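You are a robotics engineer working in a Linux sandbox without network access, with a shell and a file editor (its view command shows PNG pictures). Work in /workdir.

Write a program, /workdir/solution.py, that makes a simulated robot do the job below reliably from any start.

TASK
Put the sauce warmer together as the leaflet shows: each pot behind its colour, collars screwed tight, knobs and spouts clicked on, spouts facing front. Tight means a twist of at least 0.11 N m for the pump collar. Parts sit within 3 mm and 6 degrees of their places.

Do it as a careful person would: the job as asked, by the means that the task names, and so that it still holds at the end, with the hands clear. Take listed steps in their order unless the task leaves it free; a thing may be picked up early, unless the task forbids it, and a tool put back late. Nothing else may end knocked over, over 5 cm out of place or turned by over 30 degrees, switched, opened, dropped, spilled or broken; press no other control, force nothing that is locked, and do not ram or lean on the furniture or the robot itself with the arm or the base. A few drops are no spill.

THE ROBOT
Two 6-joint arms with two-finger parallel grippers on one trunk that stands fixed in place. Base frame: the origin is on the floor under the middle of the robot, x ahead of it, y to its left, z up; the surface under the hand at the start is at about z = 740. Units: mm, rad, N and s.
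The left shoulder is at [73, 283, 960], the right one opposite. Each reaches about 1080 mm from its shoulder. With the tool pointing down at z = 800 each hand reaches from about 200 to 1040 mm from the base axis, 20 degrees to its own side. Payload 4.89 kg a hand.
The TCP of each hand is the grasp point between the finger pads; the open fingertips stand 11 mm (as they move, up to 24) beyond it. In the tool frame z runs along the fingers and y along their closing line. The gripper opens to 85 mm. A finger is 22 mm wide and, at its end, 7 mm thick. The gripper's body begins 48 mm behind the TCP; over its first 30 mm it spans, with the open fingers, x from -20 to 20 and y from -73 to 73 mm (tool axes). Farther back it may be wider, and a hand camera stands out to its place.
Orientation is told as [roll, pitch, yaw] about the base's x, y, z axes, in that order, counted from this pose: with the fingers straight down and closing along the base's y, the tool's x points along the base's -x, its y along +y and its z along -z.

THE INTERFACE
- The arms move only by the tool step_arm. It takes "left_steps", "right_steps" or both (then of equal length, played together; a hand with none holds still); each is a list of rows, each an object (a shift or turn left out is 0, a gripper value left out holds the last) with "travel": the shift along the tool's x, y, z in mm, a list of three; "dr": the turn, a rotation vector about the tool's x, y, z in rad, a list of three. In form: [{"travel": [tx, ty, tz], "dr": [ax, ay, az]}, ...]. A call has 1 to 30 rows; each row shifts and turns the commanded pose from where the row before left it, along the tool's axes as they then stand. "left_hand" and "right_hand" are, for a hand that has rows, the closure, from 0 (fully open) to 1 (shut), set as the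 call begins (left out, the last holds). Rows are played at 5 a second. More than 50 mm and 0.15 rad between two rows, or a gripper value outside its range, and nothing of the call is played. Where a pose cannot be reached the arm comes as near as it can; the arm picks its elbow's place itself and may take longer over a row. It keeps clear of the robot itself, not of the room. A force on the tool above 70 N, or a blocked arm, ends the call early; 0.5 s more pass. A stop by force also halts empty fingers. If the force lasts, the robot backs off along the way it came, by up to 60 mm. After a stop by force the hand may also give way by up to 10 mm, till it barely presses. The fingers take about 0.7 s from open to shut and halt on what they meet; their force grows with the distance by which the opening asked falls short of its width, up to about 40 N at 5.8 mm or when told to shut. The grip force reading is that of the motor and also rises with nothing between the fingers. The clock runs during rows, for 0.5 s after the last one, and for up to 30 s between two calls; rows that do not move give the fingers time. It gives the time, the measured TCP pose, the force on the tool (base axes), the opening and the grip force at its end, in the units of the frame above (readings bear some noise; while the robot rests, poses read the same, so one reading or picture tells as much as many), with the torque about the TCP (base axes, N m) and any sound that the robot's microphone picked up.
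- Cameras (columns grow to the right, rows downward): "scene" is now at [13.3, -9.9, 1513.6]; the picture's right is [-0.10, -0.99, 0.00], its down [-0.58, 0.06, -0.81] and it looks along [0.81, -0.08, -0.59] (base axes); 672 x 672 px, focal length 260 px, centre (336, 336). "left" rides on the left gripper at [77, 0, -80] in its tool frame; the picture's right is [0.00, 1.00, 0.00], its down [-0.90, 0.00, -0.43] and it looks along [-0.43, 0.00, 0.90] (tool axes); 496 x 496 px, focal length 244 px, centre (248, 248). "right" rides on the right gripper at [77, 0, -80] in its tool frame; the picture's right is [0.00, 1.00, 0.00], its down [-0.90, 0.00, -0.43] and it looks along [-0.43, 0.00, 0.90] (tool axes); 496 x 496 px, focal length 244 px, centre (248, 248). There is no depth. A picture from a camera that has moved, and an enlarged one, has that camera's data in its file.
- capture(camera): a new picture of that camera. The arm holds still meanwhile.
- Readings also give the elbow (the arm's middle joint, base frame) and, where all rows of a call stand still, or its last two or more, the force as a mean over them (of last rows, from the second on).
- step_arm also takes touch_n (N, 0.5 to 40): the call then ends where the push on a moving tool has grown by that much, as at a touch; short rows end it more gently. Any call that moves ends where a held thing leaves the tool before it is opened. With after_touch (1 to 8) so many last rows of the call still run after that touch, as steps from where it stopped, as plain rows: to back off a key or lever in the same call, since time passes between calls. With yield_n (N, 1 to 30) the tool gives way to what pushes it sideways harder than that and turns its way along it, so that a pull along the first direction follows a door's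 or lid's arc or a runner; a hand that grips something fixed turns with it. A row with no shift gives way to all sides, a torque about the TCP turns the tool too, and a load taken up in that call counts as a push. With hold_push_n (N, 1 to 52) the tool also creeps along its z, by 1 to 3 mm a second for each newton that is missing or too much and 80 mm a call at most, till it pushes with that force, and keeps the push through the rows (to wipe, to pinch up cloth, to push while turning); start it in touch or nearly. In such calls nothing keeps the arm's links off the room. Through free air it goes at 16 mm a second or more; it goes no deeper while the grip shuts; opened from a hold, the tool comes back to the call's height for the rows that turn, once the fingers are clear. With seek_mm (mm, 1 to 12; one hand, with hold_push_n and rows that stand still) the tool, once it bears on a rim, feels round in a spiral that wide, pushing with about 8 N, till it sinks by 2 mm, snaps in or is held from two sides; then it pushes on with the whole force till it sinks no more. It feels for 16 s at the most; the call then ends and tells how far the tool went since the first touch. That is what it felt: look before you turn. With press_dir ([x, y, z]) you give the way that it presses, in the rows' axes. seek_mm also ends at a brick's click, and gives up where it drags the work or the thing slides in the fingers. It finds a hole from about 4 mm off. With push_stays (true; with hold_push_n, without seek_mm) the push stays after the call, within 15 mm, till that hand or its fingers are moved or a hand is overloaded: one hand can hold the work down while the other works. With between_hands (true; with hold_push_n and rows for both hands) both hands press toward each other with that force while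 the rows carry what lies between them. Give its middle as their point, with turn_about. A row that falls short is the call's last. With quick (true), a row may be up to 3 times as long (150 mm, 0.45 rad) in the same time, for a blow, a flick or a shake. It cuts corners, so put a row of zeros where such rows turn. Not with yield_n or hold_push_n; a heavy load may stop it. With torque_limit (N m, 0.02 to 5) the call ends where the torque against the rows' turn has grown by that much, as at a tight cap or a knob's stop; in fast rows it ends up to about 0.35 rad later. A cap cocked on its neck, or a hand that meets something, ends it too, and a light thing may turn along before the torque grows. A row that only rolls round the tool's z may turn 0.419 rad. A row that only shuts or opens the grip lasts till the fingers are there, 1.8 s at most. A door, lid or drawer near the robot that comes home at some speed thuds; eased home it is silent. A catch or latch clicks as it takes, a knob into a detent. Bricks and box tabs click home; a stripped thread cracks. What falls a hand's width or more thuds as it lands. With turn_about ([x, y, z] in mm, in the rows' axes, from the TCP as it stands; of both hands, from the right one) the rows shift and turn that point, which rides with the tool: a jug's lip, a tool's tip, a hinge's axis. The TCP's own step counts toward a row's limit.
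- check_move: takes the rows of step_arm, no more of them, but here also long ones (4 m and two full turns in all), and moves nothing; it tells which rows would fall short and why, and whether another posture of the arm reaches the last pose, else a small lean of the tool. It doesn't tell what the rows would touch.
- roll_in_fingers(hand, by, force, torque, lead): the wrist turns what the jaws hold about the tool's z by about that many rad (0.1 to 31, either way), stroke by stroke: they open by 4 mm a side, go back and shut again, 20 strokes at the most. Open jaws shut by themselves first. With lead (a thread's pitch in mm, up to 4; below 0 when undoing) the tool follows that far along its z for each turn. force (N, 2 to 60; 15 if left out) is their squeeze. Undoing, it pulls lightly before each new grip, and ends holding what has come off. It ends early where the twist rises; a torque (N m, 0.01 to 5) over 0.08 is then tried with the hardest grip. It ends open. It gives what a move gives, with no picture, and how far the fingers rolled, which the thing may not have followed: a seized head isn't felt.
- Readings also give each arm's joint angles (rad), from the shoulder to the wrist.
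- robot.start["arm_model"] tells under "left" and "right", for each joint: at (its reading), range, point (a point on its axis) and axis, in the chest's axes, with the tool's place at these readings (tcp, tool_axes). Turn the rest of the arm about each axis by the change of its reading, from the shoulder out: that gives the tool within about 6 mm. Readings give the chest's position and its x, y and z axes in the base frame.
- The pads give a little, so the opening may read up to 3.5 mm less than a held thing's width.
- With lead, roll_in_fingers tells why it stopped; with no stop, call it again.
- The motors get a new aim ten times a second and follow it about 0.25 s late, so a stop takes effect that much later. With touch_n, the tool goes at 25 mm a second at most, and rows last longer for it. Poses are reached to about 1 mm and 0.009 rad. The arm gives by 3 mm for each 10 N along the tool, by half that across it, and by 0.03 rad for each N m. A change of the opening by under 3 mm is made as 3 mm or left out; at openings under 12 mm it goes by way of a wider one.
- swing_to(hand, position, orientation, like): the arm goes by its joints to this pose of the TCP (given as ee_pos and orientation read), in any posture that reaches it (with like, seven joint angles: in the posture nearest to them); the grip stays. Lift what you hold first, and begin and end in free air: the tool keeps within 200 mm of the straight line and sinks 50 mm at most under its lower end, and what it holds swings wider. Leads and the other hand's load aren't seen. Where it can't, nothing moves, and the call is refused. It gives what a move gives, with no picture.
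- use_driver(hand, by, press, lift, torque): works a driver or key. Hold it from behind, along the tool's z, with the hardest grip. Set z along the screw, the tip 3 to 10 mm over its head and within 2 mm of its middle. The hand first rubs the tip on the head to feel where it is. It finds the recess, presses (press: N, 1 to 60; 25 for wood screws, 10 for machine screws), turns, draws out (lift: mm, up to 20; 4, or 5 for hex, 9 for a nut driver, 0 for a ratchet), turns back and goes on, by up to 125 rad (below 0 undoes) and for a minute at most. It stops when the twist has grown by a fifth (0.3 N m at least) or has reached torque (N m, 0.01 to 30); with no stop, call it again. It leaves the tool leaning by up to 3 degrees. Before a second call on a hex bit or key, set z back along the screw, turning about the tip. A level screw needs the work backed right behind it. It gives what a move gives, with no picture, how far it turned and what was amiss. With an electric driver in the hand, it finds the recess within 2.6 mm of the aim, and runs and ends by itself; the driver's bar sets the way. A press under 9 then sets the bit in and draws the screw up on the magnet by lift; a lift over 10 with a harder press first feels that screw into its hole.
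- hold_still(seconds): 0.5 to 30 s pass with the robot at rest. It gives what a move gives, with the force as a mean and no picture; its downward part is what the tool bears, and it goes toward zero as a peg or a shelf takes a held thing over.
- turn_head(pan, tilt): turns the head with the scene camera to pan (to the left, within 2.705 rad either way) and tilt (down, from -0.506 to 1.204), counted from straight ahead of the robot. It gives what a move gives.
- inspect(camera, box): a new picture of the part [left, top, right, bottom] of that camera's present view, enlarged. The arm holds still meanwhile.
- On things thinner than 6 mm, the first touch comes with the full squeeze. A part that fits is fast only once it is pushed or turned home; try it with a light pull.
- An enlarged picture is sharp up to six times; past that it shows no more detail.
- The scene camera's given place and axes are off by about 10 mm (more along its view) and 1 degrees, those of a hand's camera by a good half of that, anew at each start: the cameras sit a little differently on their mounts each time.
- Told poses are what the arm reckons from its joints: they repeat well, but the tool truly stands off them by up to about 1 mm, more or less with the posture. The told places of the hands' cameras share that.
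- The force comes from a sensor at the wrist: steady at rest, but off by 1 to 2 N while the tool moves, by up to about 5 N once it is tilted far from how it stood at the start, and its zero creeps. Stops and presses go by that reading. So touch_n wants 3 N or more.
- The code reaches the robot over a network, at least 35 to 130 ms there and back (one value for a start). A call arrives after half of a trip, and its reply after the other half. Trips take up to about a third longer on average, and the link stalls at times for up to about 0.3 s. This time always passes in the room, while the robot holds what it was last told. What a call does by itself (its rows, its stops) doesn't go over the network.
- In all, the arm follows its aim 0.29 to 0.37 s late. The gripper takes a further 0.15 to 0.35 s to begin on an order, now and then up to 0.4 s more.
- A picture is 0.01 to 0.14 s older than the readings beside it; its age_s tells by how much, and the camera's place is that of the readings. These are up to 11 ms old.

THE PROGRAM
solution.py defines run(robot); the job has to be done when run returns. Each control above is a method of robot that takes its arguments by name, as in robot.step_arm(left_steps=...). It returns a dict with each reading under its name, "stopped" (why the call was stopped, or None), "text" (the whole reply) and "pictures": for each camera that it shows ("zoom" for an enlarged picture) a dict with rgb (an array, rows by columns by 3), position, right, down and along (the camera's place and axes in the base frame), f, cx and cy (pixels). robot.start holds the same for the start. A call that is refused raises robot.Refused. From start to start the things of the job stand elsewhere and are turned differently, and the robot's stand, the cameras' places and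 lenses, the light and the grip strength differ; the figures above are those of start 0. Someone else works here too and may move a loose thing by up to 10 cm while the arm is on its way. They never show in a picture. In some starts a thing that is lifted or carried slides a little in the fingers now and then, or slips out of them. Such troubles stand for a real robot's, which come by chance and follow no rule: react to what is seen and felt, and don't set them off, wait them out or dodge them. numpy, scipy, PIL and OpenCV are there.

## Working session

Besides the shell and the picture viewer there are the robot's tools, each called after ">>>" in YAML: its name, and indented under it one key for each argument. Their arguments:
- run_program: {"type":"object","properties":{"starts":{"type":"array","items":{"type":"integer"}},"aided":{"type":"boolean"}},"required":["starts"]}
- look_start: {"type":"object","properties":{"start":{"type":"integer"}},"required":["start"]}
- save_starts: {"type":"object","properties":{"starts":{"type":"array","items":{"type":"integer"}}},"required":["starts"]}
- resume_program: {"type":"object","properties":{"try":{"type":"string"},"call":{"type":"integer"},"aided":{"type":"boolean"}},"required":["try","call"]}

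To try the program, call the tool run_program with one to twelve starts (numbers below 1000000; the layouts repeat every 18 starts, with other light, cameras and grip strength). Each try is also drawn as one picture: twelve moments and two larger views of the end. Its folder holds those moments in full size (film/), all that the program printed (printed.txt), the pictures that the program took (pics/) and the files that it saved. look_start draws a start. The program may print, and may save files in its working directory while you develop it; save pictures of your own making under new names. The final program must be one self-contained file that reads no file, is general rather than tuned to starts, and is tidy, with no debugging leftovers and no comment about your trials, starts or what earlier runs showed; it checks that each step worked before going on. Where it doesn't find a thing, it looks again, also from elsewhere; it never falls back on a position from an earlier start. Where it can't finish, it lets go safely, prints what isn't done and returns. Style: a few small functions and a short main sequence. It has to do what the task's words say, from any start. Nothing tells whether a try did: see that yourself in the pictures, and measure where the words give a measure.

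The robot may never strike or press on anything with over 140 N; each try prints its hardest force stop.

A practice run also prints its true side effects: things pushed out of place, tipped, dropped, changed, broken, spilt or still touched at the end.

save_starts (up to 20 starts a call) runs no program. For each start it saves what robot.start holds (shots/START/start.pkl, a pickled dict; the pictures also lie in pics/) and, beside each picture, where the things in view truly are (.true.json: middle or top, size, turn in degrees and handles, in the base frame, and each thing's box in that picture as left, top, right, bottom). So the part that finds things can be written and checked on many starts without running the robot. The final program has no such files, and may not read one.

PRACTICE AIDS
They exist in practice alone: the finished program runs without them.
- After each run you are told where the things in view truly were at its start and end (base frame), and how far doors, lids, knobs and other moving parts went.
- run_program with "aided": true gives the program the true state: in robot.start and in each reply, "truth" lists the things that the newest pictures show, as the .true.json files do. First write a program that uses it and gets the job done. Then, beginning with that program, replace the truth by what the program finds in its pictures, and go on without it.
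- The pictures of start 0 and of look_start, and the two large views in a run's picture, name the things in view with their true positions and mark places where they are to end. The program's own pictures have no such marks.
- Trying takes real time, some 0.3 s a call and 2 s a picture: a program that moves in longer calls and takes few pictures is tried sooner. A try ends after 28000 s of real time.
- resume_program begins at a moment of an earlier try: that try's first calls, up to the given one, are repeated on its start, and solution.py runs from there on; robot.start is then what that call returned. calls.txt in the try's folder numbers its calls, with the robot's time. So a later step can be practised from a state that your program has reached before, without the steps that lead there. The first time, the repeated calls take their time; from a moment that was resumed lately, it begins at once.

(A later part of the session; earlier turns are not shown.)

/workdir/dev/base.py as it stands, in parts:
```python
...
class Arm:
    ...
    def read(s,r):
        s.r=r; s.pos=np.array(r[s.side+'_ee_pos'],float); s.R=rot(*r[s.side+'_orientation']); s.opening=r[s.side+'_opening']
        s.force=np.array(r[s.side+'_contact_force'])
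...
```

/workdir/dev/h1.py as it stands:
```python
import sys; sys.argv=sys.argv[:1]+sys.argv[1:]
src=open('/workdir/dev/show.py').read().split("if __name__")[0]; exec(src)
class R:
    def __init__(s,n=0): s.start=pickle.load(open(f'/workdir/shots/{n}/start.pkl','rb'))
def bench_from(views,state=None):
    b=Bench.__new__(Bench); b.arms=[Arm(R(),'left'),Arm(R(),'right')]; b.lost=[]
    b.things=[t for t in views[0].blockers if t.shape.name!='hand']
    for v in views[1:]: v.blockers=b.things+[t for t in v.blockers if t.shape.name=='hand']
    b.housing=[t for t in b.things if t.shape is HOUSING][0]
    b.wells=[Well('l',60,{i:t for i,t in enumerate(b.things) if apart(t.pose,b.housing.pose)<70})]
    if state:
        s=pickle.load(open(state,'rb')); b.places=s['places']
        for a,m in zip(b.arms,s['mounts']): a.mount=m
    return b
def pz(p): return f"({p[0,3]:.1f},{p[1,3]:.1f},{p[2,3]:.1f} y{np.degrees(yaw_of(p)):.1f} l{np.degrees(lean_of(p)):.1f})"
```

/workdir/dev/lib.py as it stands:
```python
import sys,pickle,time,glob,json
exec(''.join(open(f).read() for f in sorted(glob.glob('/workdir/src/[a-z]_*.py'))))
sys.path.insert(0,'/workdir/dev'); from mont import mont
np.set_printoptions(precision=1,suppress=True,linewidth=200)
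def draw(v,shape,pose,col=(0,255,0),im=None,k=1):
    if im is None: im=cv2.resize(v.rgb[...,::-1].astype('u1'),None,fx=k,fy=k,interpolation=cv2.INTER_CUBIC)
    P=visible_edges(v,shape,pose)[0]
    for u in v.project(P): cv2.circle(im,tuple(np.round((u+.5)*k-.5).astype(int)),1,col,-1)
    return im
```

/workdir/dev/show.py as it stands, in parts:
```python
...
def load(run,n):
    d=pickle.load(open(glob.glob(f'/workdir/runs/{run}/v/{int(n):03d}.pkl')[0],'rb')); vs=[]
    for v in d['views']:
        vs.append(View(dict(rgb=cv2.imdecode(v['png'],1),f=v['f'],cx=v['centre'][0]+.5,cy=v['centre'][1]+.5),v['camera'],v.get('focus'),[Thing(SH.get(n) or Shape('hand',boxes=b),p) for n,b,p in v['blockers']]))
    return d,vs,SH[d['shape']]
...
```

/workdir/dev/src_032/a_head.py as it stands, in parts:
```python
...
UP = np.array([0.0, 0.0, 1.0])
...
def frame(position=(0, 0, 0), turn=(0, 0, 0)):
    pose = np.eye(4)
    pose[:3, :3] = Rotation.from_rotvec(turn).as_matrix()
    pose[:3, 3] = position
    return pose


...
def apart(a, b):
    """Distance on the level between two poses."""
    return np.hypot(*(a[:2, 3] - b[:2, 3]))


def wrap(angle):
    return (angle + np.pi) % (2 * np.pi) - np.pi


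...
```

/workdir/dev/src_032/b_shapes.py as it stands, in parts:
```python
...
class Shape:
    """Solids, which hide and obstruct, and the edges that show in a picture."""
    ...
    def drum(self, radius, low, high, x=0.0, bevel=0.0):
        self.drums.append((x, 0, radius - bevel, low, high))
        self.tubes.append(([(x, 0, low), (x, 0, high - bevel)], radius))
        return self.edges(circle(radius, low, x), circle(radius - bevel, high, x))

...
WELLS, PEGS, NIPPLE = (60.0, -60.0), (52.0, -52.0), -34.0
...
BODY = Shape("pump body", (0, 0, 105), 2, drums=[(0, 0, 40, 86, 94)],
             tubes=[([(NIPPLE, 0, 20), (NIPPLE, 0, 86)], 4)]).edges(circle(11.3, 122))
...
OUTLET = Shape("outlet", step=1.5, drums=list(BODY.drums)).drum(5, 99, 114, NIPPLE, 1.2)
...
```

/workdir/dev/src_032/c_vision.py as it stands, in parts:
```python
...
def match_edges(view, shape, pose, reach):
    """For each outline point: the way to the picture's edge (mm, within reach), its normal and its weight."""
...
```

```bash
cd /workdir; for s in 16 5; do echo ==== $s; grep -v "TRUTH\|   \. \|refit\|gather\|calib\|sights\|> take_stock\|> back_off" runs/035_start$s/log.txt | cut -c1-200; done
```

```text
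==== 16
[2|1] > survey 
[25|58] leaflet 12 (1021.2,94.7,740.0 y3.1 l0.0) [0.55, 0.68, 0.63, 0.49]
[33|58] ROUND 0 rolled True
[33|58] > see_nipple 
[35|81]   orient (916.4,-270.7,739.6 y123.8 l0.0) turned 128 support 34 of 46
[35|81] > pick_up right cost 4.0 tilt 0.62 world 0.62 w28 at [  0.  -0. 108.] yaw 1.37 spin 1.05 (916.4,-270.7,739.5 y123.7 l0.0)
[44|99] HAVE IT
[45|101] DROP (912.3,-332.1,793.5 y118.9 l28.6)
[51|112] > review 
[75|112] > see_in_place 
[81|136]   see_around pump body 49 at [1054. -337.] (1013.5,-371.0,762.3 y49.5 l76.3) sure 0.54 noted 31s  | T d(0.1,-0.8,-0.3) y-96 l76
[81|136] > find_hidden 
[81|136] ROUND 1 rolled True
[81|136] > pick_up right cost 2.3 tilt 1.78 world 0.43 w28 at [ 8. -4. 62.] yaw 0.65 spin None (1013.5,-371.0,762.3 y49.5 l76.3)
[88|171] !!! TROUBLE the fingers met something beside the pump body
[93|181] > review 
[117|181] > see_in_place 
[123|204]   see_around pump body 76 at [1053. -337.] (1013.6,-370.9,761.9 y48.9 l76.2) sure 0.56 noted 27s  | T d(0.2,-0.8,-0.6) y-96 l76
[123|204] > find_hidden 
[123|204] > pick_up right cost 2.2 tilt 1.78 world 0.43 w28 at [ 8. -4. 62.] yaw 0.64 spin None (1013.6,-370.9,761.9 y48.9 l76.2)
[132|240] > set_down 
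[134|245]   see_held pump body 79 (869.6,-289.0,827.4 y109.3 l89.8) moved [-0.37  0.68 -0.21] q0.88  | T d(1.4,0.6,-0.4) y-77 l90
[144|266]   see_around pump body 80 at [ 855. -223.] (868.0,-302.3,761.7 y102.9 l76.4) sure 0.50 noted 25s  | T d(-0.3,-0.9,-0.9) y-56 l76
[144|266] > pick_up right cost 3.4 tilt 1.18 world -0.10 w10 at [-28.  -3. 113.] yaw 1.80 spin None (868.0,-302.3,761.7 y102.9 l76.4)
[152|296] !!! TROUBLE the fingers do not hold the pump body
[156|305] > review 
[180|305] > see_in_place 
[186|326]   see_around pump body 107 at [ 854. -251.] (867.9,-302.1,762.0 y102.4 l76.4) sure 0.57 noted 27s  | T d(-0.2,-0.7,-0.6) y-56 l76
[186|326] > find_hidden 
[186|326] > pick_up right cost 3.4 tilt 1.03 world -0.23 w10 at [-27.  -3. 112.] yaw 1.79 spin None (867.9,-302.1,762.0 y102.4 l76.4)
[194|358] !!! TROUBLE the fingers do not hold the pump body
[198|367] > review 
[222|367] > see_in_place 
[228|389]   see_around pump body 134 at [ 854. -251.] (867.7,-302.2,762.0 y91.5 l76.5) sure 0.52 noted 33s  | T d(-0.5,-0.8,-0.7) y-56 l76
[228|389] > find_hidden 
[228|389] > pick_up right cost 3.4 tilt 1.03 world -0.23 w10 at [-27.  -1. 112.] yaw 1.80 spin None (867.7,-302.2,762.0 y91.5 l76.5)
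[236|420] !!! TROUBLE the fingers do not hold the pump body
[240|428] > review 
[264|428] > see_in_place 
[270|451]   see_around pump body 161 at [ 854. -251.] (867.8,-302.2,761.9 y102.7 l76.5) sure 0.53 noted 25s  | T d(-0.4,-0.8,-0.8) y-56 l76
[270|451] > find_hidden 
[270|451] > pick_up right cost 3.6 tilt 0.88 world -0.35 w10 at [-27.  -3. 111.] yaw 1.80 spin None (867.8,-302.2,761.9 y102.7 l76.5)
[278|484] !!! TROUBLE the fingers do not hold the pump body
[282|494] > review 
[306|494] > see_in_place 
[312|516]   see_around pump body 188 at [ 854. -251.] (867.9,-302.2,761.9 y100.7 l76.4) sure 0.57 noted 25s  | T d(-0.3,-0.8,-0.8) y-56 l76
[312|516] > find_hidden 
[312|516] > pick_up right cost 3.4 tilt 1.03 world -0.23 w10 at [-27.  -3. 112.] yaw 1.80 spin None (867.9,-302.2,761.9 y100.7 l76.4)
[320|547] !!! TROUBLE the fingers do not hold the pump body
[324|556] > review 
[348|556] > see_in_place 
[354|578]   see_around pump body 215 at [ 854. -251.] (868.0,-302.1,762.1 y100.2 l76.4) sure 0.55 noted 25s  | T d(-0.2,-0.7,-0.6) y-56 l76
[354|578] > find_hidden 
[354|578] > pick_up right cost 3.5 tilt 1.03 world -0.23 w10 at [-27.  -2. 112.] yaw 1.80 spin None (868.0,-302.1,762.1 y100.2 l76.4)
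[362|611] !!! TROUBLE the fingers do not hold the pump body
[366|620] > review 
[390|620] > see_in_place 
[396|642]   see_around pump body 242 at [ 854. -251.] (867.7,-302.1,762.2 y103.0 l76.4) sure 0.56 noted 23s  | T d(-0.5,-0.8,-0.5) y-56 l76
[396|642] > find_hidden 
[396|642] > pick_up right cost 3.4 tilt 1.18 world -0.10 w10 at [-28.  -3. 113.] yaw 1.80 spin None (867.7,-302.1,762.2 y103.0 l76.4)
[404|672] !!! TROUBLE the fingers do not hold the pump body
[404|672] !!! CRASH Traceback (most recent call last):
  File "solution.py", line 1770, in run
    persist(bench, 'body', get); arm = bench.carrier; log('HAVE IT')
    ~~~~~~~^^^^^^^^^^^^^^^^^^^^
  File "solution.py", line 1607, in persist
    raise Trouble(f"Not done: {name} and all that follows.")
<run_path>.Trouble: Not done: body and all that follows.

==== 5
[2|1] > survey 
[25|56] leaflet 12 (952.4,62.8,740.0 y0.5 l0.0) [0.52, 0.41, 0.95, 0.34]
[33|56] ROUND 0 rolled True
[33|56] > see_nipple 
[35|77]   orient (930.4,479.2,739.8 y96.3 l0.1) turned 98 support 34 of 46
[35|77] > pick_up left cost 0.4 tilt 0.25 world 0.25 w28 at [  0.  -0. 104.] yaw 0.90 spin 0.0 (930.5,479.2,739.8 y96.4 l0.1)
[44|93] HAVE IT
[45|95] DROP (924.0,539.0,802.0 y96.1 l28.4)
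[51|106] > review 
[75|106] > see_in_place 
[81|125]   see_around pump body 49 at [931. 498.] (906.1,549.8,762.8 y-74.0 l75.3) sure 0.51 noted 27s  | T d(-0.1,-0.2,0.3) y101 l76
[81|125] > find_hidden 
[81|125] ROUND 1 rolled False
[81|125] > pick_up left cost 1.7 tilt 1.17 world 0.15 w28 at [ 6. -2. 47.] yaw 1.58 spin None (906.1,549.8,762.8 y-74.0 l75.3)
[90|172] > set_down 
[92|178]   see_held pump body 52 (873.1,459.1,780.1 y-60.2 l0.3) moved [ 0.15 -0.11  0.06] q0.86  | T d(-0.2,-0.9,0.1) y142 l0
[103|200]   see_around pump body 53 at [870. 463.] (873.2,461.0,740.3 y6.9 l0.0) sure 0.59 noted 27s  | T d(0.2,-0.0,0.3) y142 l0
[103|200] > see_nipple 
[105|214]   orient (873.1,461.0,739.9 y141.3 l0.1) turned 134 support 35 of 46
[105|214] > pick_up left cost 0.2 tilt 0.00 world -0.00 w28 at [  0.  -0. 101.] yaw 1.42 spin 0.0 (873.1,461.0,739.8 y141.4 l0.1)
[114|230] HAVE IT
[115|232] DROP (867.1,520.8,800.1 y141.8 l28.7)
[121|243] > review 
[145|243] > see_in_place 
[151|264]   see_around pot 82 at [930. 318.] (881.2,303.9,740.5 y-0.1 l2.6) sure 0.18 NO 21s  | T d(1.5,1.1,0.4) y16 l0
[157|279]   see_around pot 83 at [897. 466.] (889.0,519.0,848.8 y-50.2 l148.4) sure 0.11 NO 21s  | T d(22.1,194.7,16.2) y16 l0
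[163|295]   see_around pot 84 at [911. 439.] (907.2,440.1,841.7 y88.6 l135.1) sure 0.05 NO 21s  | T d(27.1,172.3,16.3) y16 l0
[169|310]   see_around pot 85 at [953. 370.] (953.2,368.7,840.1 y90.9 l134.4) sure 0.04 NO 20s  | T d(72.2,101.4,15.1) y16 l0
[175|325]   see_around pot 86 at [883. 338.] (881.5,303.4,740.1 y6.9 l0.0) sure 0.86 noted 21s  | T d(-0.5,0.4,0.1) y16 l0
[175|325] > find_hidden 
[175|325] > see_in_place 
[181|342]   see_around pump body 87 at [897. 466.] (878.9,519.9,762.6 y-94.1 l75.3) sure 0.47 noted 29s  | T d(-0.1,0.3,0.1) y107 l76
[181|342] > find_hidden 
[181|342] ROUND 2 rolled False
[181|342] > pick_up left cost 1.8 tilt 1.16 world 0.15 w28 at [ 6.  1. 47.] yaw 1.69 spin None (878.9,519.9,762.6 y-94.1 l75.3)
[190|389] > set_down 
[192|394]   see_held pump body 90 (875.4,432.0,780.3 y-90.1 l0.2) moved [-0.21 -0.53  0.25] q0.86  | T d(-0.6,-0.8,-0.7) y138 l0
[203|416]   see_around pump body 91 at [876. 438.] (876.3,434.2,740.0 y-7.2 l0.0) sure 0.61 noted 29s  | T d(0.3,0.2,0.0) y138 l0
[203|416] > see_nipple 
[205|429]   orient (876.2,434.2,739.6 y137.4 l0.1) turned 144 support 35 of 46
[205|429] > pick_up left cost 0.2 tilt 0.00 world -0.00 w28 at [  0.  -0. 101.] yaw 1.88 spin 0.0 (876.2,434.1,739.6 y137.6 l0.1)
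[214|446] HAVE IT
[215|448] DROP (869.7,493.8,799.2 y138.0 l28.4)
[221|459] > review 
[245|459] > see_in_place 
[251|478]   see_around pump body 120 at [953. 451.] (922.7,503.8,762.9 y-76.6 l75.4) sure 0.49 noted 25s  | T d(0.4,-0.0,0.3) y95 l76
[251|478] > find_hidden 
[251|478] ROUND 3 rolled False
[251|478] > pick_up left cost 2.6 tilt 1.17 world 0.15 w28 at [ 6.  0. 47.] yaw 1.84 spin None (922.7,503.8,762.9 y-76.6 l75.4)
[260|527] > set_down 
[262|532]   see_held pump body 123 (875.1,433.0,780.0 y-90.4 l0.2) moved [-0.52  0.19  0.05] q0.87  | T d(-0.7,-0.2,-0.0) y55 l0
[273|554]   see_around pump body 124 at [876. 438.] (876.5,434.3,739.8 y-6.8 l0.0) sure 0.58 noted 27s  | T d(0.5,0.3,-0.2) y56 l0
[273|554] > see_nipple 
[275|568]   orient (876.4,434.0,739.8 y56.2 l0.1) turned 62 support 37 of 46
[275|568] > pick_up left cost 0.1 tilt 0.00 world -0.00 w28 at [  0.  -0. 101.] yaw 0.45 spin 0.0 (876.4,434.0,739.8 y55.7 l0.1)
[284|583] HAVE IT
[285|584] DROP (870.2,494.4,799.3 y55.6 l28.3)
[291|596] > review 
[315|596] > see_in_place 
[321|615]   see_around pump body 153 at [866. 423.] (869.1,488.4,762.5 y-89.3 l75.3) sure 0.18 NO 21s  | T d(-3.7,0.4,0.0) y74 l76
[327|635]   see_around pump body 154 at [858. 455.] (875.8,488.1,762.7 y-82.0 l75.4) sure 0.53 noted 28s  | T d(-0.5,0.4,0.1) y74 l76
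[327|635] > find_hidden 
[327|635] ROUND 4 rolled True
[327|635] > pick_up left cost 3.5 tilt 0.87 world -0.34 w10 at [-27.   2. 111.] yaw -1.52 spin None (875.8,488.1,762.7 y-82.0 l75.4)
[336|672] !!! TROUBLE the fingers do not hold the pump body
[340|682] > review 
[364|682] > see_in_place 
[370|700]   see_around pump body 181 at [866. 423.] (876.1,488.2,762.6 y-86.1 l75.4) sure 0.51 noted 30s  | T d(-0.2,0.5,-0.1) y74 l76
[370|700] > find_hidden 
[370|700] > pick_up left cost 3.4 tilt 0.87 world -0.34 w10 at [-27.   3. 111.] yaw -1.52 spin None (876.1,488.2,762.6 y-86.1 l75.4)
[379|738] !!! TROUBLE the fingers do not hold the pump body
[383|748] > review 
[407|748] > see_in_place 
[408|760] WALL
[408|760] !!! CRASH Traceback (most recent call last):
  File "solution.py", line 1770, in run
    persist(bench, 'body', get); arm = bench.carrier; log('HAVE IT')
    ~~~~~~~^^^^^^^^^^^^^^^^^^^^
  File "solution.py", line 1601, in persist
    review(bench)
    ~~~~~~^^^^^^^
  File "solution.py", line 1706, in review
    bench.park(); r = bench.head.robot.capture(camera='scene'); dump_truth('review'); _review(bench)
                                                                                      ~~~~~~~^^^^^^^
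  File "solution.py", line 1687, in outer
    try: return inner(*a, **k)
                ~~~~~^^^^^^^^^
  File "solution.py", line 1203, in review
    take_stock(bench)
    ~~~~~~~~~~^^^^^^^
  File "solution.py", line 1687, in outer
    try: return inner(*a, **k)
                ~~~~~^^^^^^^^^
  File "solution.py", line 1171, in take_stock
    ~~~~~~~~~^^^^^^^^^^^^^^^^^^^^^^^^^^^^^^^^^^^^^^
  File "solution.py", line 1147, in find_lost
    look()
    ~~~~^^
  File "solution.py", line 1723, in see_around
    n, t0 = len(bench.things), time.time(); _see_around(bench, shape, point); views, sure, part = DBG['best']
                                            ~~~~~~~~~~~^^^^^^^^^^^^^^^^^^^^^
  File "solution.py", line 1103, in see_around
    views = [arm.look(region(centre, 15 + size / 2, height), [*bench.things, arm.fingers], 0) for arm in arms]
                                                                                                         ^^^^
  File "solution.py", line 1102, in <genexpr>
    arms = (bench.visit(centre + height / 2 * UP, 240, turn) for turn in (-0.9, 0, 0.9))
            ~~~~~~~~~~~^^^^^^^^^^^^^^^^^^^^^^^^^^^^^^^^^^^^^
  File "solution.py", line 934, in visit
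    arm.move(*route(arm, pose, self.things)[:-1])
    ~~~~~~~~^^^^^^^^^^^^^^^^^^^^^^^^^^^^^^^^^^^^^
  File "solution.py", line 605, in move
    return self.play(rows + [{}], **options)
           ~~~~~~~~~^^^^^^^^^^^^^^^^^^^^^^^^
  File "solution.py", line 592, in play
    self.note(reply)
    ~~~~~~~~~^^^^^^^
  File "solution.py", line 1752, in note
    if time.time() - T0 > 19 * 60: log('WALL'); raise SystemExit('wall')
                                                ^^^^^^^^^^^^^^^^^^^^^^^^
SystemExit: wall
```

```bash
cd /workdir; for s in 2 14; do echo ==== $s; grep -v "TRUTH\|   \. \|refit\|gather\|calib\|sights\|> take_stock\|> back_off\|^  \|see_in_place\|find_hidden" runs/035_start$s/log.txt | cut -c1-200; done; grep -n "def orient" -A14 src/c_vision.py; dev/lg.sh 035_start16 81 89 | grep -v TRUTH
```

```text
==== 2
[2|1] > survey 
[25|56] leaflet 12 (971.8,93.8,740.0 y-0.8 l0.0) [0.95, 0.96, 0.62, 0.39]
[33|56] ROUND 0 rolled False
[33|56] > see_nipple 
[35|76]   orient (890.5,507.2,739.7 y-121.5 l0.0) turned -121 support 27 of 46
[35|76] > pick_up left cost 0.4 tilt 0.00 world -0.00 w28 at [ -0.   0. 101.] yaw -0.03 spin 0.0 (890.5,507.2,739.7 y-121.7 l0.0)
[44|92] HAVE IT
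[45|94] DROP (884.0,566.9,799.1 y-121.8 l28.5)
[51|104] > review 
[81|126]   see_around pump body 49 at [890. 538.] (929.2,489.6,745.8 y153.1 l16.6) sure 0.00 NO 24s  | T d(565.3,-415.3,766.2) y25 l76
[87|146]   see_around pump body 50 at [1030.  398.] (1005.3,321.3,829.5 y47.0 l118.1) sure 0.03 NO 26s  | T d(80.5,609.4,-0.2) y-98 l0
[93|167]   see_around pump body 51 at [890. 328.] (861.4,360.8,790.3 y-90.3 l91.9) sure 0.01 NO 19s  | T d(-104.4,555.8,-12.7) y-98 l0
[99|182]   see_around pump body 52 at [960. 328.] (1045.3,307.9,838.1 y165.6 l136.3) sure 0.05 NO 23s  | T d(36.1,573.0,-7.0) y-98 l0
[105|201]   see_around pump body 53 at [750. 328.] (780.7,298.6,758.0 y-1.0 l3.4) sure 0.05 NO 30s  | T d(-189.8,557.2,17.9) y-98 l0
[111|225]   see_around pump body 54 at [1030.  328.] (961.5,324.4,785.2 y-0.7 l85.4) sure 0.05 NO 31s  | T d(54.3,581.1,-10.9) y-98 l0
[117|244]   see_around pump body 55 at [1100.  328.] (1029.8,335.9,853.8 y-2.4 l152.6) sure 0.02 NO 27s  | T d(89.9,590.6,-1.3) y-98 l0
[142|322] ROUND 1 rolled True
[142|322] > see_nipple 
[144|326]   orient (967.7,-256.5,739.7 y-99.4 l0.1) turned -101 support 32 of 46
[144|326] > pick_up right cost 1.2 tilt 0.62 world 0.62 w28 at [  0.   0. 108.] yaw -0.93 spin 0.0 (967.7,-256.5,739.8 y-98.5 l0.1)
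[153|343] HAVE IT
[154|345] DROP (962.7,-316.6,804.7 y-92.9 l28.8)
[160|357] > review 
[189|380]   see_around pot 93 at [ 915. -129.] (881.0,-112.6,739.7 y8.2 l0.0) sure 0.75 noted 21s  | T d(0.0,-0.6,-0.3) y-3 l0
[195|396]   see_around pump body 94 at [ 975. -270.] (965.2,-301.0,762.6 y128.0 l75.5) sure 0.53 noted 27s  | T d(0.2,-0.7,-0.1) y-68 l76
[201|416]   see_around pump body 95 at [ 939. -253.] (941.5,-237.9,863.7 y4.2 l162.6) sure 0.04 NO 31s  | T d(25.8,13.2,27.5) y-68 l76
[207|435]   see_around pump body 96 at [1070. -309.] (1066.0,-305.0,851.9 y-21.2 l149.8) sure 0.16 NO 33s  | T d(159.3,-69.0,21.2) y-68 l76
[213|454]   see_around pump body 97 at [ 927. -211.] (961.5,-232.3,746.9 y-108.7 l11.6) sure 0.02 NO 27s  | T d(24.7,5.8,28.7) y-68 l76
[219|471]   see_around pump body 98 at [ 966. -139.] (1014.8,-128.3,855.3 y-180.0 l149.5) sure 0.09 NO 27s  | T d(49.8,122.7,24.8) y-68 l76
[225|491]   see_around pump body 99 at [ 896. -139.] (924.3,-62.5,847.3 y-82.9 l138.1) sure 0.05 NO 26s  | T d(-5.7,147.0,23.9) y-68 l76
[231|508]   see_around pump body 100 at [1036. -139.] (1023.6,-134.7,860.1 y154.3 l163.9) sure 0.05 NO 24s  | T d(74.4,122.9,23.5) y-68 l76
[237|528]   see_around pump body 101 at [ 756. -209.] (741.8,-215.5,758.6 y120.1 l29.4) sure 0.07 NO 34s  | T d(-204.7,61.7,33.7) y-68 l76
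[243|555]   see_around pump body 102 at [1036.  -69.] (1036.3,-69.4,740.0 y0.0 l0.0) sure 0.00 NO 25s  | T d(102.3,180.6,23.0) y-68 l76
[249|569]   see_around pump body 103 at [ 756. -139.] (790.2,-129.8,751.3 y156.4 l14.9) sure 0.07 NO 26s  | T d(-157.5,127.7,32.2) y-68 l76
[275|660] ROUND 2 rolled True
[275|660] > pick_up right cost 2.5 tilt 1.17 world 0.10 w28 at [ 5. -4. 42.] yaw -1.15 spin None (965.2,-301.0,762.6 y128.0 l75.5)
[284|691] > set_down 
[286|698]   see_held pump body 116 (875.0,-234.0,780.5 y119.5 l0.4) moved [1.   0.26 0.26] q0.87  | T d(1.6,-0.8,0.5) y-103 l1
[296|717]   see_around pump body 117 at [ 876. -238.] (872.8,-234.0,739.6 y-12.7 l0.0) sure 0.54 noted 25s  | T d(0.8,-1.0,-0.4) y-103 l0
[296|717] > see_nipple 
[298|731]   orient (872.3,-234.1,739.7 y-102.2 l0.1) turned -91 support 37 of 46
[298|731] > pick_up right cost 0.6 tilt 0.38 world 0.38 w28 at [  0.   0. 105.] yaw -1.01 spin 0.0 (872.2,-234.2,739.7 y-102.9 l0.1)
[307|748] HAVE IT
[308|750] DROP (866.8,-293.1,802.1 y-97.7 l28.2)
[314|762] > review 
[343|783]   see_around pump body 145 at [ 874. -236.] (866.2,-279.7,762.6 y90.2 l75.5) sure 0.57 noted 29s  | T d(0.3,-0.5,-0.1) y-83 l76
[349|804]   see_around pump body 146 at [ 878. -190.] (863.2,-141.7,751.6 y-148.8 l29.0) sure 0.05 NO 27s  | T d(-9.7,65.2,26.9) y-83 l76
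[355|823]   see_around pump body 147 at [1070. -309.] (1059.1,-327.2,851.8 y5.4 l148.7) sure 0.15 NO 27s  | T d(242.7,-103.4,21.6) y-83 l76
[356|837] WALL
[356|837] !!! CRASH Traceback (most recent call last):
SystemExit: wall

==== 14
[2|1] > survey 
[25|56] leaflet 12 (983.7,-11.4,740.0 y-0.1 l0.0) [0.95, 0.64, 0.54, 0.52]
[33|56] ROUND 0 rolled False
[33|56] > see_nipple 
[35|75]   orient (698.2,429.6,740.1 y-29.2 l0.1) turned -25 support 37 of 45
[35|75] > pick_up left cost 0.4 tilt 0.25 world 0.25 w28 at [  0.   0. 104.] yaw -0.25 spin 0.0 (698.2,429.6,740.1 y-29.4 l0.1)
[44|90] HAVE IT
[45|91] DROP (637.2,433.4,797.5 y-28.1 l28.6)
[51|101] > review 
[81|119]   see_around pump body 49 at [667. 434.] (727.4,414.7,751.8 y-149.4 l30.1) sure 0.00 NO 20s  | T d(-299.0,-323.6,746.6) y71 l147
[87|138]   see_around pump body 50 at [779. 525.] (835.2,570.0,749.6 y-148.6 l29.1) sure 0.02 NO 27s  | T d(-190.0,-168.8,744.9) y71 l147
[93|159]   see_around pump body 51 at [737. 294.] (761.8,185.5,787.0 y106.9 l91.9) sure 0.10 NO 27s  | T d(-248.2,-477.4,727.0) y71 l147
[99|182]   see_around pump body 52 at [877. 364.] (905.4,333.2,747.6 y-156.5 l16.5) sure 0.01 NO 29s  | T d(-110.3,-397.0,748.1) y71 l147
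[105|202]   see_around pump body 53 at [877. 224.] (833.8,180.6,861.7 y51.3 l169.4) sure 0.02 NO 26s  | T d(-158.9,-533.9,743.7) y71 l147
[130|274] ROUND 1 rolled True
[130|274] > see_nipple 
[132|278]   orient (881.3,-377.4,739.7 y114.6 l0.1) turned 108 support 34 of 46
[132|278] > pick_up right cost 0.9 tilt 0.62 world 0.62 w28 at [  0.  -0. 108.] yaw 1.49 spin 0.0 (881.4,-377.4,739.7 y115.6 l0.1)
[141|296] HAVE IT
[142|297] DROP (876.3,-440.2,793.1 y112.7 l28.6)
[148|308] > review 
[177|328]   see_around pot 91 at [ 975. -275.] (985.5,-277.4,852.3 y-177.4 l149.9) sure 0.08 NO 22s  | T d(71.4,-84.9,19.1) y10 l0
[183|343]   see_around pot 92 at [ 951. -256.] (984.6,-277.9,853.5 y-176.8 l151.2) sure 0.09 NO 20s  | T d(71.5,-85.5,19.7) y10 l0
[189|358]   see_around pot 93 at [ 888. -246.] (948.1,-292.0,759.8 y154.5 l23.7) sure 0.12 NO 19s  | T d(40.8,-90.6,15.6) y10 l0
[195|373]   see_around pot 94 at [ 825. -186.] (849.7,-186.3,748.3 y-0.5 l14.0) sure 0.07 NO 20s  | T d(-27.3,4.8,6.8) y10 l0
[202|393]   see_around pot 95 at [779. 525.] (760.9,564.0,782.8 y-11.9 l73.4) sure 0.05 NO 23s  | T d(-95.0,330.1,7.1) y19 l0
[209|412]   see_around pot 96 at [ 748. -246.] (815.8,-285.3,834.5 y167.2 l106.0) sure 0.07 NO 25s  | T d(-120.0,-81.2,30.7) y10 l0
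[215|428]   see_around pot 97 at [ 888. -106.] (809.4,-145.8,859.5 y0.4 l63.2) sure 0.20 NO 24s  | T d(-35.0,47.4,92.0) y10 l0
[221|443]   see_around pot 98 at [ 748. -316.] (804.8,-342.0,848.6 y-172.7 l152.8) sure 0.09 NO 27s  | T d(-107.0,-150.6,14.1) y10 l0
[227|460]   see_around pot 99 at [ 818. -106.] (807.6,-53.4,859.3 y-89.1 l79.2) sure 0.11 NO 22s  | T d(-80.2,90.5,78.6) y10 l0
[233|474]   see_around pot 100 at [ 958. -106.] (932.5,-101.5,771.2 y21.1 l46.5) sure 0.12 NO 20s  | T d(77.3,104.5,15.6) y10 l0
[239|489]   see_around pot 101 at [1028. -176.] (1006.5,-205.8,760.3 y150.5 l25.6) sure 0.01 NO 18s  | T d(98.1,-3.2,15.4) y10 l0
[245|502]   see_around pot 102 at [ 748. -386.] (796.7,-407.5,789.7 y106.6 l41.9) sure 0.13 NO 20s  | T d(-103.0,-182.9,36.9) y10 l0
[251|519]   see_around pot 103 at [1028. -106.] (1027.6,-105.8,740.0 y0.0 l0.0) sure 0.00 NO 15s  | T d(138.6,87.2,0.0) y10 l0
[257|531]   see_around pot 104 at [888. -36.] (891.3,-18.5,915.4 y-41.5 l134.3) sure 0.12 NO 18s  | T d(28.9,150.5,90.5) y10 l0
[263|546]   see_around pot 105 at [818. -36.] (805.9,-21.4,919.3 y-62.8 l137.7) sure 0.09 NO 21s  | T d(-67.9,141.6,92.3) y10 l0
[295|635]   see_around pump body 116 at [ 975. -275.] (981.0,-282.6,848.6 y-171.0 l146.5) sure 0.45 noted 22s  | T d(-0.4,-0.8,-0.3) y39 l147
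[301|654]   see_around pump body 117 at [ 951. -256.] (945.1,-223.7,851.5 y-25.6 l150.5) sure 0.06 NO 22s  | T d(23.3,39.8,0.4) y39 l147
[307|671]   see_around pump body 118 at [ 881. -411.] (923.5,-408.8,745.6 y153.5 l14.1) sure 0.00 NO 24s  | T d(-37.7,-123.9,6.7) y39 l147
[313|690]   see_around pump body 119 at [ 825. -186.] (850.3,-253.3,833.1 y80.0 l123.1) sure 0.03 NO 26s  | T d(-92.7,75.6,1.8) y39 l147
[320|714]   see_around pump body 120 at [779. 525.] (834.3,569.5,749.8 y-149.1 l28.4) sure 0.02 NO 26s  | T d(-190.3,-168.9,745.4) y71 l147
[327|738]   see_around pump body 121 at [ 811. -341.] (772.5,-395.2,856.6 y89.4 l147.2) sure 0.05 NO 36s  | T d(-175.6,-84.2,7.3) y39 l147
[333|759]   see_around pump body 122 at [ 741. -341.] (730.3,-262.0,842.8 y-83.1 l135.2) sure 0.10 NO 30s  | T d(-212.1,-26.6,1.6) y39 l147
[339|782]   see_around pump body 123 at [ 741. -271.] (778.0,-304.7,751.4 y2.7 l0.6) sure 0.04 NO 31s  | T d(-169.4,-26.7,14.4) y39 l147
[345|805]   see_around pump body 124 at [1021. -201.] (1047.6,-245.5,848.4 y148.6 l139.3) sure 0.02 NO 28s  | T d(66.1,54.0,4.1) y39 l147
[351|824]   see_around pump body 125 at [1091. -201.] (1159.3,-222.7,761.4 y-160.8 l73.6) sure 0.01 NO 19s  | T d(155.1,39.2,-19.4) y39 l147
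[363|869] WALL
[363|869] !!! CRASH Traceback (most recent call last):
SystemExit: wall

214:def orient(view, pose):
215-    """The pump body's pose, turned to where the picture shows its outlet nipple."""
216-    def support(turned):
217-        _, _, gaps, weights = match_edges(view, OUTLET, turned, 1.0)
218-        return np.sum(np.sqrt(weights) * np.exp(-gaps ** 2))
219-
220-    return max((pose @ frame(turn=yaw * UP) for yaw in np.arange(0, 2 * np.pi, 0.035)), key=support)
221-
222-
223-def spot(view, shape, centre, half):
224-    """Upright things of this shape near centre, the surest first, each with its sureness."""
225-    hits, turns = [], [frame(turn=yaw * UP) for yaw in shape.yaws]
226-    for score, pose in distinct(search([view], shape, centre, half, turns), 15)[:4]:
227-        quality, pose = settle([view], shape, pose, loose=0)
228-        hits.append((score * quality, pose))
[81] see_around body 49 at [1054. -337.] (1013.5,-371.0,762.3 y49.5 l76.3) sure 0.54 noted 31s Td(0.1,-0.8,-0.3) y-96 l76
[81] > find_hidden 
[81] ROUND 1 rolled True
[81] > pick_up right cost 2.3 tilt 1.78 world 0.43 w28 at [ 8. -4. 62.] yaw 0.65 spin None (1013.5,-371.0,762.3 y49.5 l76.3)
[82] . r 1 hand=0.44 [1010.0,-405.9,900.8] F [-0.1,1.5,1.7] M -0.08 w 48.0 
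[83] . r 11 [1028.2,-307.3,925.9] F [-0.8,0.1,2.1] M -0.02 w 48.0 
[84] body 50 (1013.9,-371.5,762.6 y49.4 l76.4) q0.84 Td(0.5,-1.4,0.0) y-96 l76
[85] . r 4 [1028.1,-308.6,864.6] F [-1.0,0.7,2.3] M -0.04 w 48.0 
[86] body 51 (1013.9,-371.5,762.4 y49.5 l76.3) q0.85 Td(0.4,-1.3,-0.2) y-96 l76
[87] . r 2 [1028.1,-308.6,864.8] F [-0.9,0.9,2.3] M -0.06 w 48.0 
[88] . r 29 touch=4 [1043.9,-327.4,804.3] F [-0.9,0.6,3.1] M -0.03 w 48.0 row25 TOUCH
[88] !!! TROUBLE the fingers met something beside the body
[88] > back_off 
[89] . r 2 [1044.0,-327.5,805.2] F [-0.4,0.7,1.6] M -0.05 w 48.0 
```

```bash
cd /workdir; sed -n 95,222p src/c_vision.py; sed -n 1,30p dev/show.py
```

```text
def match_edges(view, shape, pose, reach):
    """For each outline point: the way to the picture's edge (mm, within reach), its normal and its weight."""
    points, tangents = visible_edges(view, shape, pose)
    if len(points) < 12:
        return points[:0], points[:0], np.zeros(0), np.zeros(0)
    pixels, normals, scale = view.project(points), view.normals(points, tangents), view.scale(points)
    span = max(3, int(np.ceil(reach * np.median(scale))))
    offsets = np.arange(-span - 2, span + 3)
    across = pixels[:, None] + offsets[:, None] * normals[:, None]
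    along = normals[:, None, ::-1] * [1, -1] * max(3, 0.8 * shape.step * np.median(scale))
    profile = np.mean([sample(view.image, across + k * along) for k in np.linspace(-1, 1, 7)], 0)
    slope = np.linalg.norm(profile[:, 2:] - profile[:, :-2], axis=2)
    before, peak, after = slope[:, :-2], slope[:, 1:-1], slope[:, 2:]
    strength = peak / (peak + 0.35) * ((peak >= before) & (peak >= after))
    best = (strength * np.exp(-0.7 * (offsets[2:-2] / span) ** 2)).argmax(1)
    before, peak, after, strength = (a[np.arange(len(best)), best] for a in (before, peak, after, strength))
    gap = best - span + np.clip(0.5 * (after - before) / np.maximum(2 * peak - before - after, 1e-6), -0.5, 0.5)
    ways = unit(np.cross(tangents, points - view.eye))
    gain = ((view.project(points + 0.1 * ways) - pixels) * normals).sum(1) * 10
    return points, ways, gap / gain, strength ** 2


def fit(views, shape, guess, slack, reach=3.0, mount_slack=None):
    """Fits the shape's outline to the pictures. slack says how far the pose may be from the guess (three
    shifts and three turns); with mount_slack the camera's mounting is fitted too.
    Returns the share of the outline that lies on edges, and the pose."""
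    if shape is SPRING and views[-1].scale(guess[:3, 3]) > 2.5:
        fits = [fit(views, COILS, guess @ frame(turn=yaw * UP), slack, reach) for yaw in ANY[::3]]
        quality, pose = max(fits, key=first)
        return quality, pose @ frame(turn=-yaw_of(inv(guess) @ pose) * UP)
    pivot = frame(apply(guess, shape.middle))
    prior = 1 / np.square(np.r_[slack, np.full(6, 1e-9) if mount_slack is None else mount_slack] + 1e-9)
    cameras, change, pose = [view.camera for view in views], np.zeros(12), guess
    finest = np.median([1.2 / view.scale(pivot[:3, 3]) for view in views]).clip(0.25)
    for reach in np.r_[np.geomspace(max(reach, 2 * finest), 2 * finest, 7), 2 * finest]:
        rows, gaps, weights = [], [], []
        for view in views:
            points, ways, gap, weight = match_edges(view, shape, pose, reach)
            own = [ways, np.cross(points - apply(pose, shape.middle), ways)]
            mount = [-a @ view.camera[:3, :3] for a in (ways, np.cross(points - view.eye, ways))]
            rows.append(np.hstack(own + mount))
            gaps.append(gap)
            weights.append(weight)
        rows, gaps, weights = np.vstack(rows), np.concatenate(gaps), np.concatenate(weights)
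        if not len(gaps):
            return 0.0, guess
        step = np.zeros(12)
        for width in (reach, reach / 2, reach / 3):
            trust = weights / (1 + ((gaps - rows @ step) / width) ** 2) ** 2 / (4 * finest * reach)
            step = np.linalg.solve(rows.T * trust @ rows + np.diag(prior), rows.T @ (trust * gaps) - prior * change)
        change += step
        pose = pivot @ frame(change[:3], change[3:6]) @ inv(pivot) @ guess
        for view, camera in zip(views, cameras):
            view.camera = camera @ frame(change[6:9], change[9:])
    return float(np.mean((np.abs(gaps - rows @ step) < 1.2 * finest) & (weights > 0.1))), pose


@lru_cache(4)
def edge_evidence(view, blur):
    """For eight directions: how surely an edge with that normal lies within blur mm."""
    gx, gy = (cv2.Sobel(view.image, cv2.CV_32F, *order) / 4 for order in ((1, 0), (0, 1)))
    xx, yy, xy = (cv2.GaussianBlur((a * b).sum(2), (0, 0), 0.7) for a, b in ((gx, gx), (gy, gy), (gx, gy)))
    power = xx + yy + 1e-6
    disc = cv2.getStructuringElement(cv2.MORPH_ELLIPSE, (2 * int(np.ceil(blur * view.scale(view.focus))) + 1,) * 2)
    agreement = [((xx - yy) * np.cos(a) + 2 * xy * np.sin(a)) / power for a in np.arange(8) * np.pi / 4]
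    maps = np.array([cv2.dilate((power / (power + 0.3) * a.clip(0) ** 3).astype(np.float32), disc) for a in agreement])
    maps[:, [0, -1]] = maps[:, :, [0, -1]] = 0
    return maps - 0.4 * np.roll(maps, 4, axis=0)


def support(view, points, tangents, shifts, blur):
    """How surely the picture has an edge along each bit of an outline (columns), under each shift (rows)."""
    normals = view.normals(points, tangents)
    channel = np.round(np.arctan2(normals[:, 1], normals[:, 0]) * 8 / np.pi).astype(int) % 8
    return edge_evidence(view, blur)[(channel, *view.cells(points, shifts))]


def shown(views, thing, blur):
    """The support for each bit of the thing's outline that the pictures can show."""
    bits = []
    for view in views:
        points, tangents = visible_edges(view, thing.shape, thing.pose, sparse=True)
        once = np.unique(view.project(points) // (4 * view.scale(view.focus)), axis=0, return_index=True)[1]
        bits.append(support(view, points[once], tangents[once], np.zeros((1, 3)), blur)[0])
    return np.concatenate(bits)


def search(views, shape, centre, half, attitudes, levels=None):
    """The likeliest poses of the shape within half of centre, each with its score.
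    levels gives, for points on the table, the points over them at which the shape may be."""
    grid, thinning = (4, 20) if levels else (1.3 * shape.step, 3)
    count = np.ceil(half / 60)
    patch = half / count
    square = np.array([(x, y, 0) for x, y in product(np.arange(-patch, patch, grid), repeat=2)])
    hits = []
    for dx, dy in product((2 * np.arange(count) + 1) * patch - half, repeat=2):
        middle = centre + (dx, dy, 0)
        shifts = levels(middle + square) - middle if levels else square
        for pose in (shifted(turned, middle) for turned in attitudes):
            bits = [support(view, *outline(view, shape, pose, sparse=True), shifts, grid / 2) for view in views]
            scores = np.hstack(bits).mean(1)
            hits += [(scores[i], shifted(pose, shifts[i])) for i in np.argsort(-scores)[:60:thinning]]
    return sorted(hits, key=first, reverse=True)


def distinct(hits, distance):
    """The (score, pose) pairs from the best down, without those near a better one."""
    kept = []
    for score, pose in sorted(hits, key=first, reverse=True)[:300]:
        if all(apart(pose, other) > distance for _, other in kept):
            kept.append((score, pose))
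    return kept


def settle(views, shape, guess, reach=3.0, loose=1.0):
    """Fits a resting thing; loose says how far its height and lean may be off the guess."""
    return fit(views, shape, guess, (6, 6, min(loose, 6), 0.01 * loose, 0.01 * loose, 0.2), reach)


def orient(view, pose):
    """The pump body's pose, turned to where the picture shows its outlet nipple."""
    def support(turned):
        _, _, gaps, weights = match_edges(view, OUTLET, turned, 1.0)
        return np.sum(np.sqrt(weights) * np.exp(-gaps ** 2))

    return max((pose @ frame(turn=yaw * UP) for yaw in np.arange(0, 2 * np.pi, 0.035)), key=support)


exec(open('/workdir/dev/lib.py').read())
SH={s.name:s for s in (HOUSING,POT,BODY,SPRING,PLUNGER,COLLAR,SPOUT,KNOB,BLOCK,LEAFLET,SHEET)}
def load(run,n):
    d=pickle.load(open(glob.glob(f'/workdir/runs/{run}/v/{int(n):03d}.pkl')[0],'rb')); vs=[]
    for v in d['views']:
        vs.append(View(dict(rgb=cv2.imdecode(v['png'],1),f=v['f'],cx=v['centre'][0]+.5,cy=v['centre'][1]+.5),v['camera'],v.get('focus'),[Thing(SH.get(n) or Shape('hand',boxes=b),p) for n,b,p in v['blockers']]))
    return d,vs,SH[d['shape']]
if __name__=='__main__':
    cols,size=int(sys.argv[1]),int(sys.argv[2]); ims=[]
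    for a in sys.argv[3:]:
        if '_' in a: run=a; continue
        d,vs,sh=load(run,a)
        for v in vs:
            v.blockers=[b for b in v.blockers if not(b.shape is sh and apart(b.pose,d['pose'])<8)]
            im=draw(v,sh,d['pose']) if d['tag']!='sight' else v.rgb[...,::-1].astype('u1')
            im=np.ascontiguousarray(im[::-1,::-1] if v.eye[2]<1400 else im); cv2.putText(im,f"{a} {d['tag']} {sh.name}",(4,20),0,.7,(0,255,255),2); ims.append(im)
    mont(ims,'/workdir/dev/m.png',cols,size)
```

```bash
cd /workdir; cat > dev/i9.py <<'EOF'
exec(open('/workdir/dev/h1.py').read())
OUT2=Shape('o2',step=1.5,drums=list(BODY.drums),tubes=[BODY.tubes[0]]).drum(5,99,114,NIPPLE,1.2)
for run,n,want in (('035_start5',49,202),('035_start5',87,228),('035_start5',120,145),('035_start2',94,137.5),('035_start16',49,None),('035_start16',76,None),('035_start16',80,None),('035_start16',161,None),('035_start5',154,None),('035_start5',181,None),('035_start2',145,None),('035_start14',116,None)):
    d,vs,sh=load(run,n); pose=d['pose']
    for v in vs: v.blockers=[b for b in v.blockers if not(b.shape is sh and apart(b.pose,pose)<8)]
    line=f'{run} {n} want {want} '
    for name,shape in (('nip',OUTLET),('both',OUT2)):
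        t0=time.time(); yaws=np.arange(0,2*np.pi,0.035)
        def sup(t):
            s=0
            for v in vs:
                _,_,g,w=match_edges(v,shape,t,1.0); s+=np.sum(np.sqrt(w)*np.exp(-g**2)-0.3)
            return s
        S=np.array([sup(pose@frame(turn=y*UP)) for y in yaws]); i=S.argmax()
        far=abs(wrap(yaws-yaws[i]))>0.4; p=pose@frame(turn=yaws[i]*UP)
        line+=f'| {name} {np.degrees(yaws[i]):.0f} s{S[i]:.0f} next {S[far].max():.0f} dir {(-p[:3,0]).round(1)} {time.time()-t0:.1f}s '
    print(line)
EOF
OMP_NUM_THREADS=1 python3 dev/i9.py; sed -n 58,94p src/c_vision.py
```

```text
035_start5 49 want 202 | nip 201 s8 next -1 dir [ 0.6 -0.2 -0.8] 1.1s | both 14 s36 next 28 dir [-0.5  0.2  0.8] 1.5s 
035_start5 87 want 228 | nip 227 s5 next 2 dir [ 0.6 -0.1 -0.8] 1.1s | both 189 s38 next 35 dir [-0.  -0.3 -1. ] 1.5s 
035_start5 120 want 145 | nip 144 s15 next 1 dir [-0.5 -0.4 -0.8] 1.1s | both 150 s74 next 31 dir [-0.4 -0.3 -0.8] 1.4s 
035_start2 94 want 137.5 | nip 136 s13 next 4 dir [ 0.4  0.5 -0.8] 1.0s | both 0 s35 next 27 dir [ 0.2 -0.2  1. ] 1.3s 
035_start16 49 want None | nip 247 s9 next 7 dir [-0.6  0.8 -0.3] 0.9s | both 269 s69 next 57 dir [-0.7  0.7  0.1] 1.4s 
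035_start16 76 want None | nip 249 s9 next 7 dir [-0.6  0.8 -0.3] 0.9s | both 269 s69 next 48 dir [-0.7  0.7  0.1] 1.3s 
035_start16 80 want None | nip 233 s27 next 4 dir [-0.7 -0.1 -0.7] 1.0s | both 233 s53 next 45 dir [-0.7 -0.1 -0.7] 1.4s 
035_start16 161 want None | nip 233 s32 next 5 dir [-0.7 -0.1 -0.7] 1.0s | both 235 s70 next 39 dir [-0.7 -0.1 -0.7] 1.4s 
035_start5 154 want None | nip 130 s25 next 8 dir [-0.6 -0.1 -0.8] 1.1s | both 134 s86 next 52 dir [-0.5 -0.2 -0.8] 1.5s 
035_start5 181 want None | nip 134 s20 next 0 dir [-0.6 -0.1 -0.8] 1.1s | both 148 s55 next 43 dir [-0.4 -0.2 -0.9] 1.6s 
035_start2 145 want None | nip 18 s16 next 15 dir [ 0.1 -0.2  1. ] 1.1s | both 10 s48 next 44 dir [-0.  -0.3  1. ] 1.4s 
035_start14 116 want None | nip 0 s0 next 0 dir [-0.8  0.4  0.5] 0.8s | both 120 s40 next 18 dir [ 0.7  0.6 -0.4] 1.4s 
        offset, flat = points[:, :2] - (x, y), (rays[:, :2] ** 2).sum(1)
        middle = -(offset * rays[:, :2]).sum(1) / flat
        half = np.sqrt(np.maximum(middle ** 2 - ((offset ** 2).sum(1) - (radius - 0.3) ** 2) / flat, 0))
        ends = (np.array([[low + 0.3], [high - 0.3]]) - points[:, 2]) / rays[:, 2]
        result |= np.maximum(middle - half, ends.min(0)).clip(0) < np.minimum(middle + half, ends.max(0)).clip(None, 1)
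    for low, high in shape.boxes:
        ends = (np.array([np.add(low, 0.3), np.subtract(high, 0.3)])[:, None] - points) / rays
        result |= ends.min(0).max(1).clip(0) < ends.max(0).min(1).clip(None, 1)
    return result


def outline(view, shape, pose, sparse=False):
    """Points on the edges that the shape turns to the camera, and their directions."""
    eye, step = apply(inv(pose), view.eye), shape.step * (2.5 if sparse else 1)
    curves, axes = (list(part) for part in shape.sampled(step, sparse))
    for (line, along), (_, radius) in zip(axes, shape.tubes):
        side = np.cross(along, eye - line)
        near = radius / np.linalg.norm(side, axis=1, keepdims=True).clip(radius)
        ahead, aside = near * unit(np.cross(side, along)), np.sqrt(1 - near ** 2) * unit(side)
        curves += [resample(line + radius * (ahead + way * aside), step) for way in (1, -1)]
    points, tangents = map(np.concatenate, zip(*curves))
    seen = ~hidden(shape, eye, points)
    return apply(pose, points[seen]), tangents[seen] @ pose[:3, :3].T


def covered(view, things, points):
    """Which points these things hide in the view."""
    return np.any([hidden(thing.shape, apply(inv(thing.pose), view.eye), apply(inv(thing.pose), points))
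                   for thing in things], 0)


def visible_edges(view, shape, pose, sparse=False):
    points, tangents = outline(view, shape, pose, sparse)
    seen = view.shows(view.project(points)) & ~covered(view, view.blockers, points)
    return points[seen], tangents[seen]
```

```bash
cd /workdir; python3 dev/show.py 3 500 035_start16 49 035_start5 120 ; grep -h "  orient" runs/0[23]*/log.txt | sed 's/.*support //' | awk '{print $1}' | sort -n | uniq -c | head -12
```

```text
      1 20
      1 21
      1 22
      1 23
      2 24
      6 25
      3 26
      7 27
      2 28
      4 29
      7 30
      4 31
```

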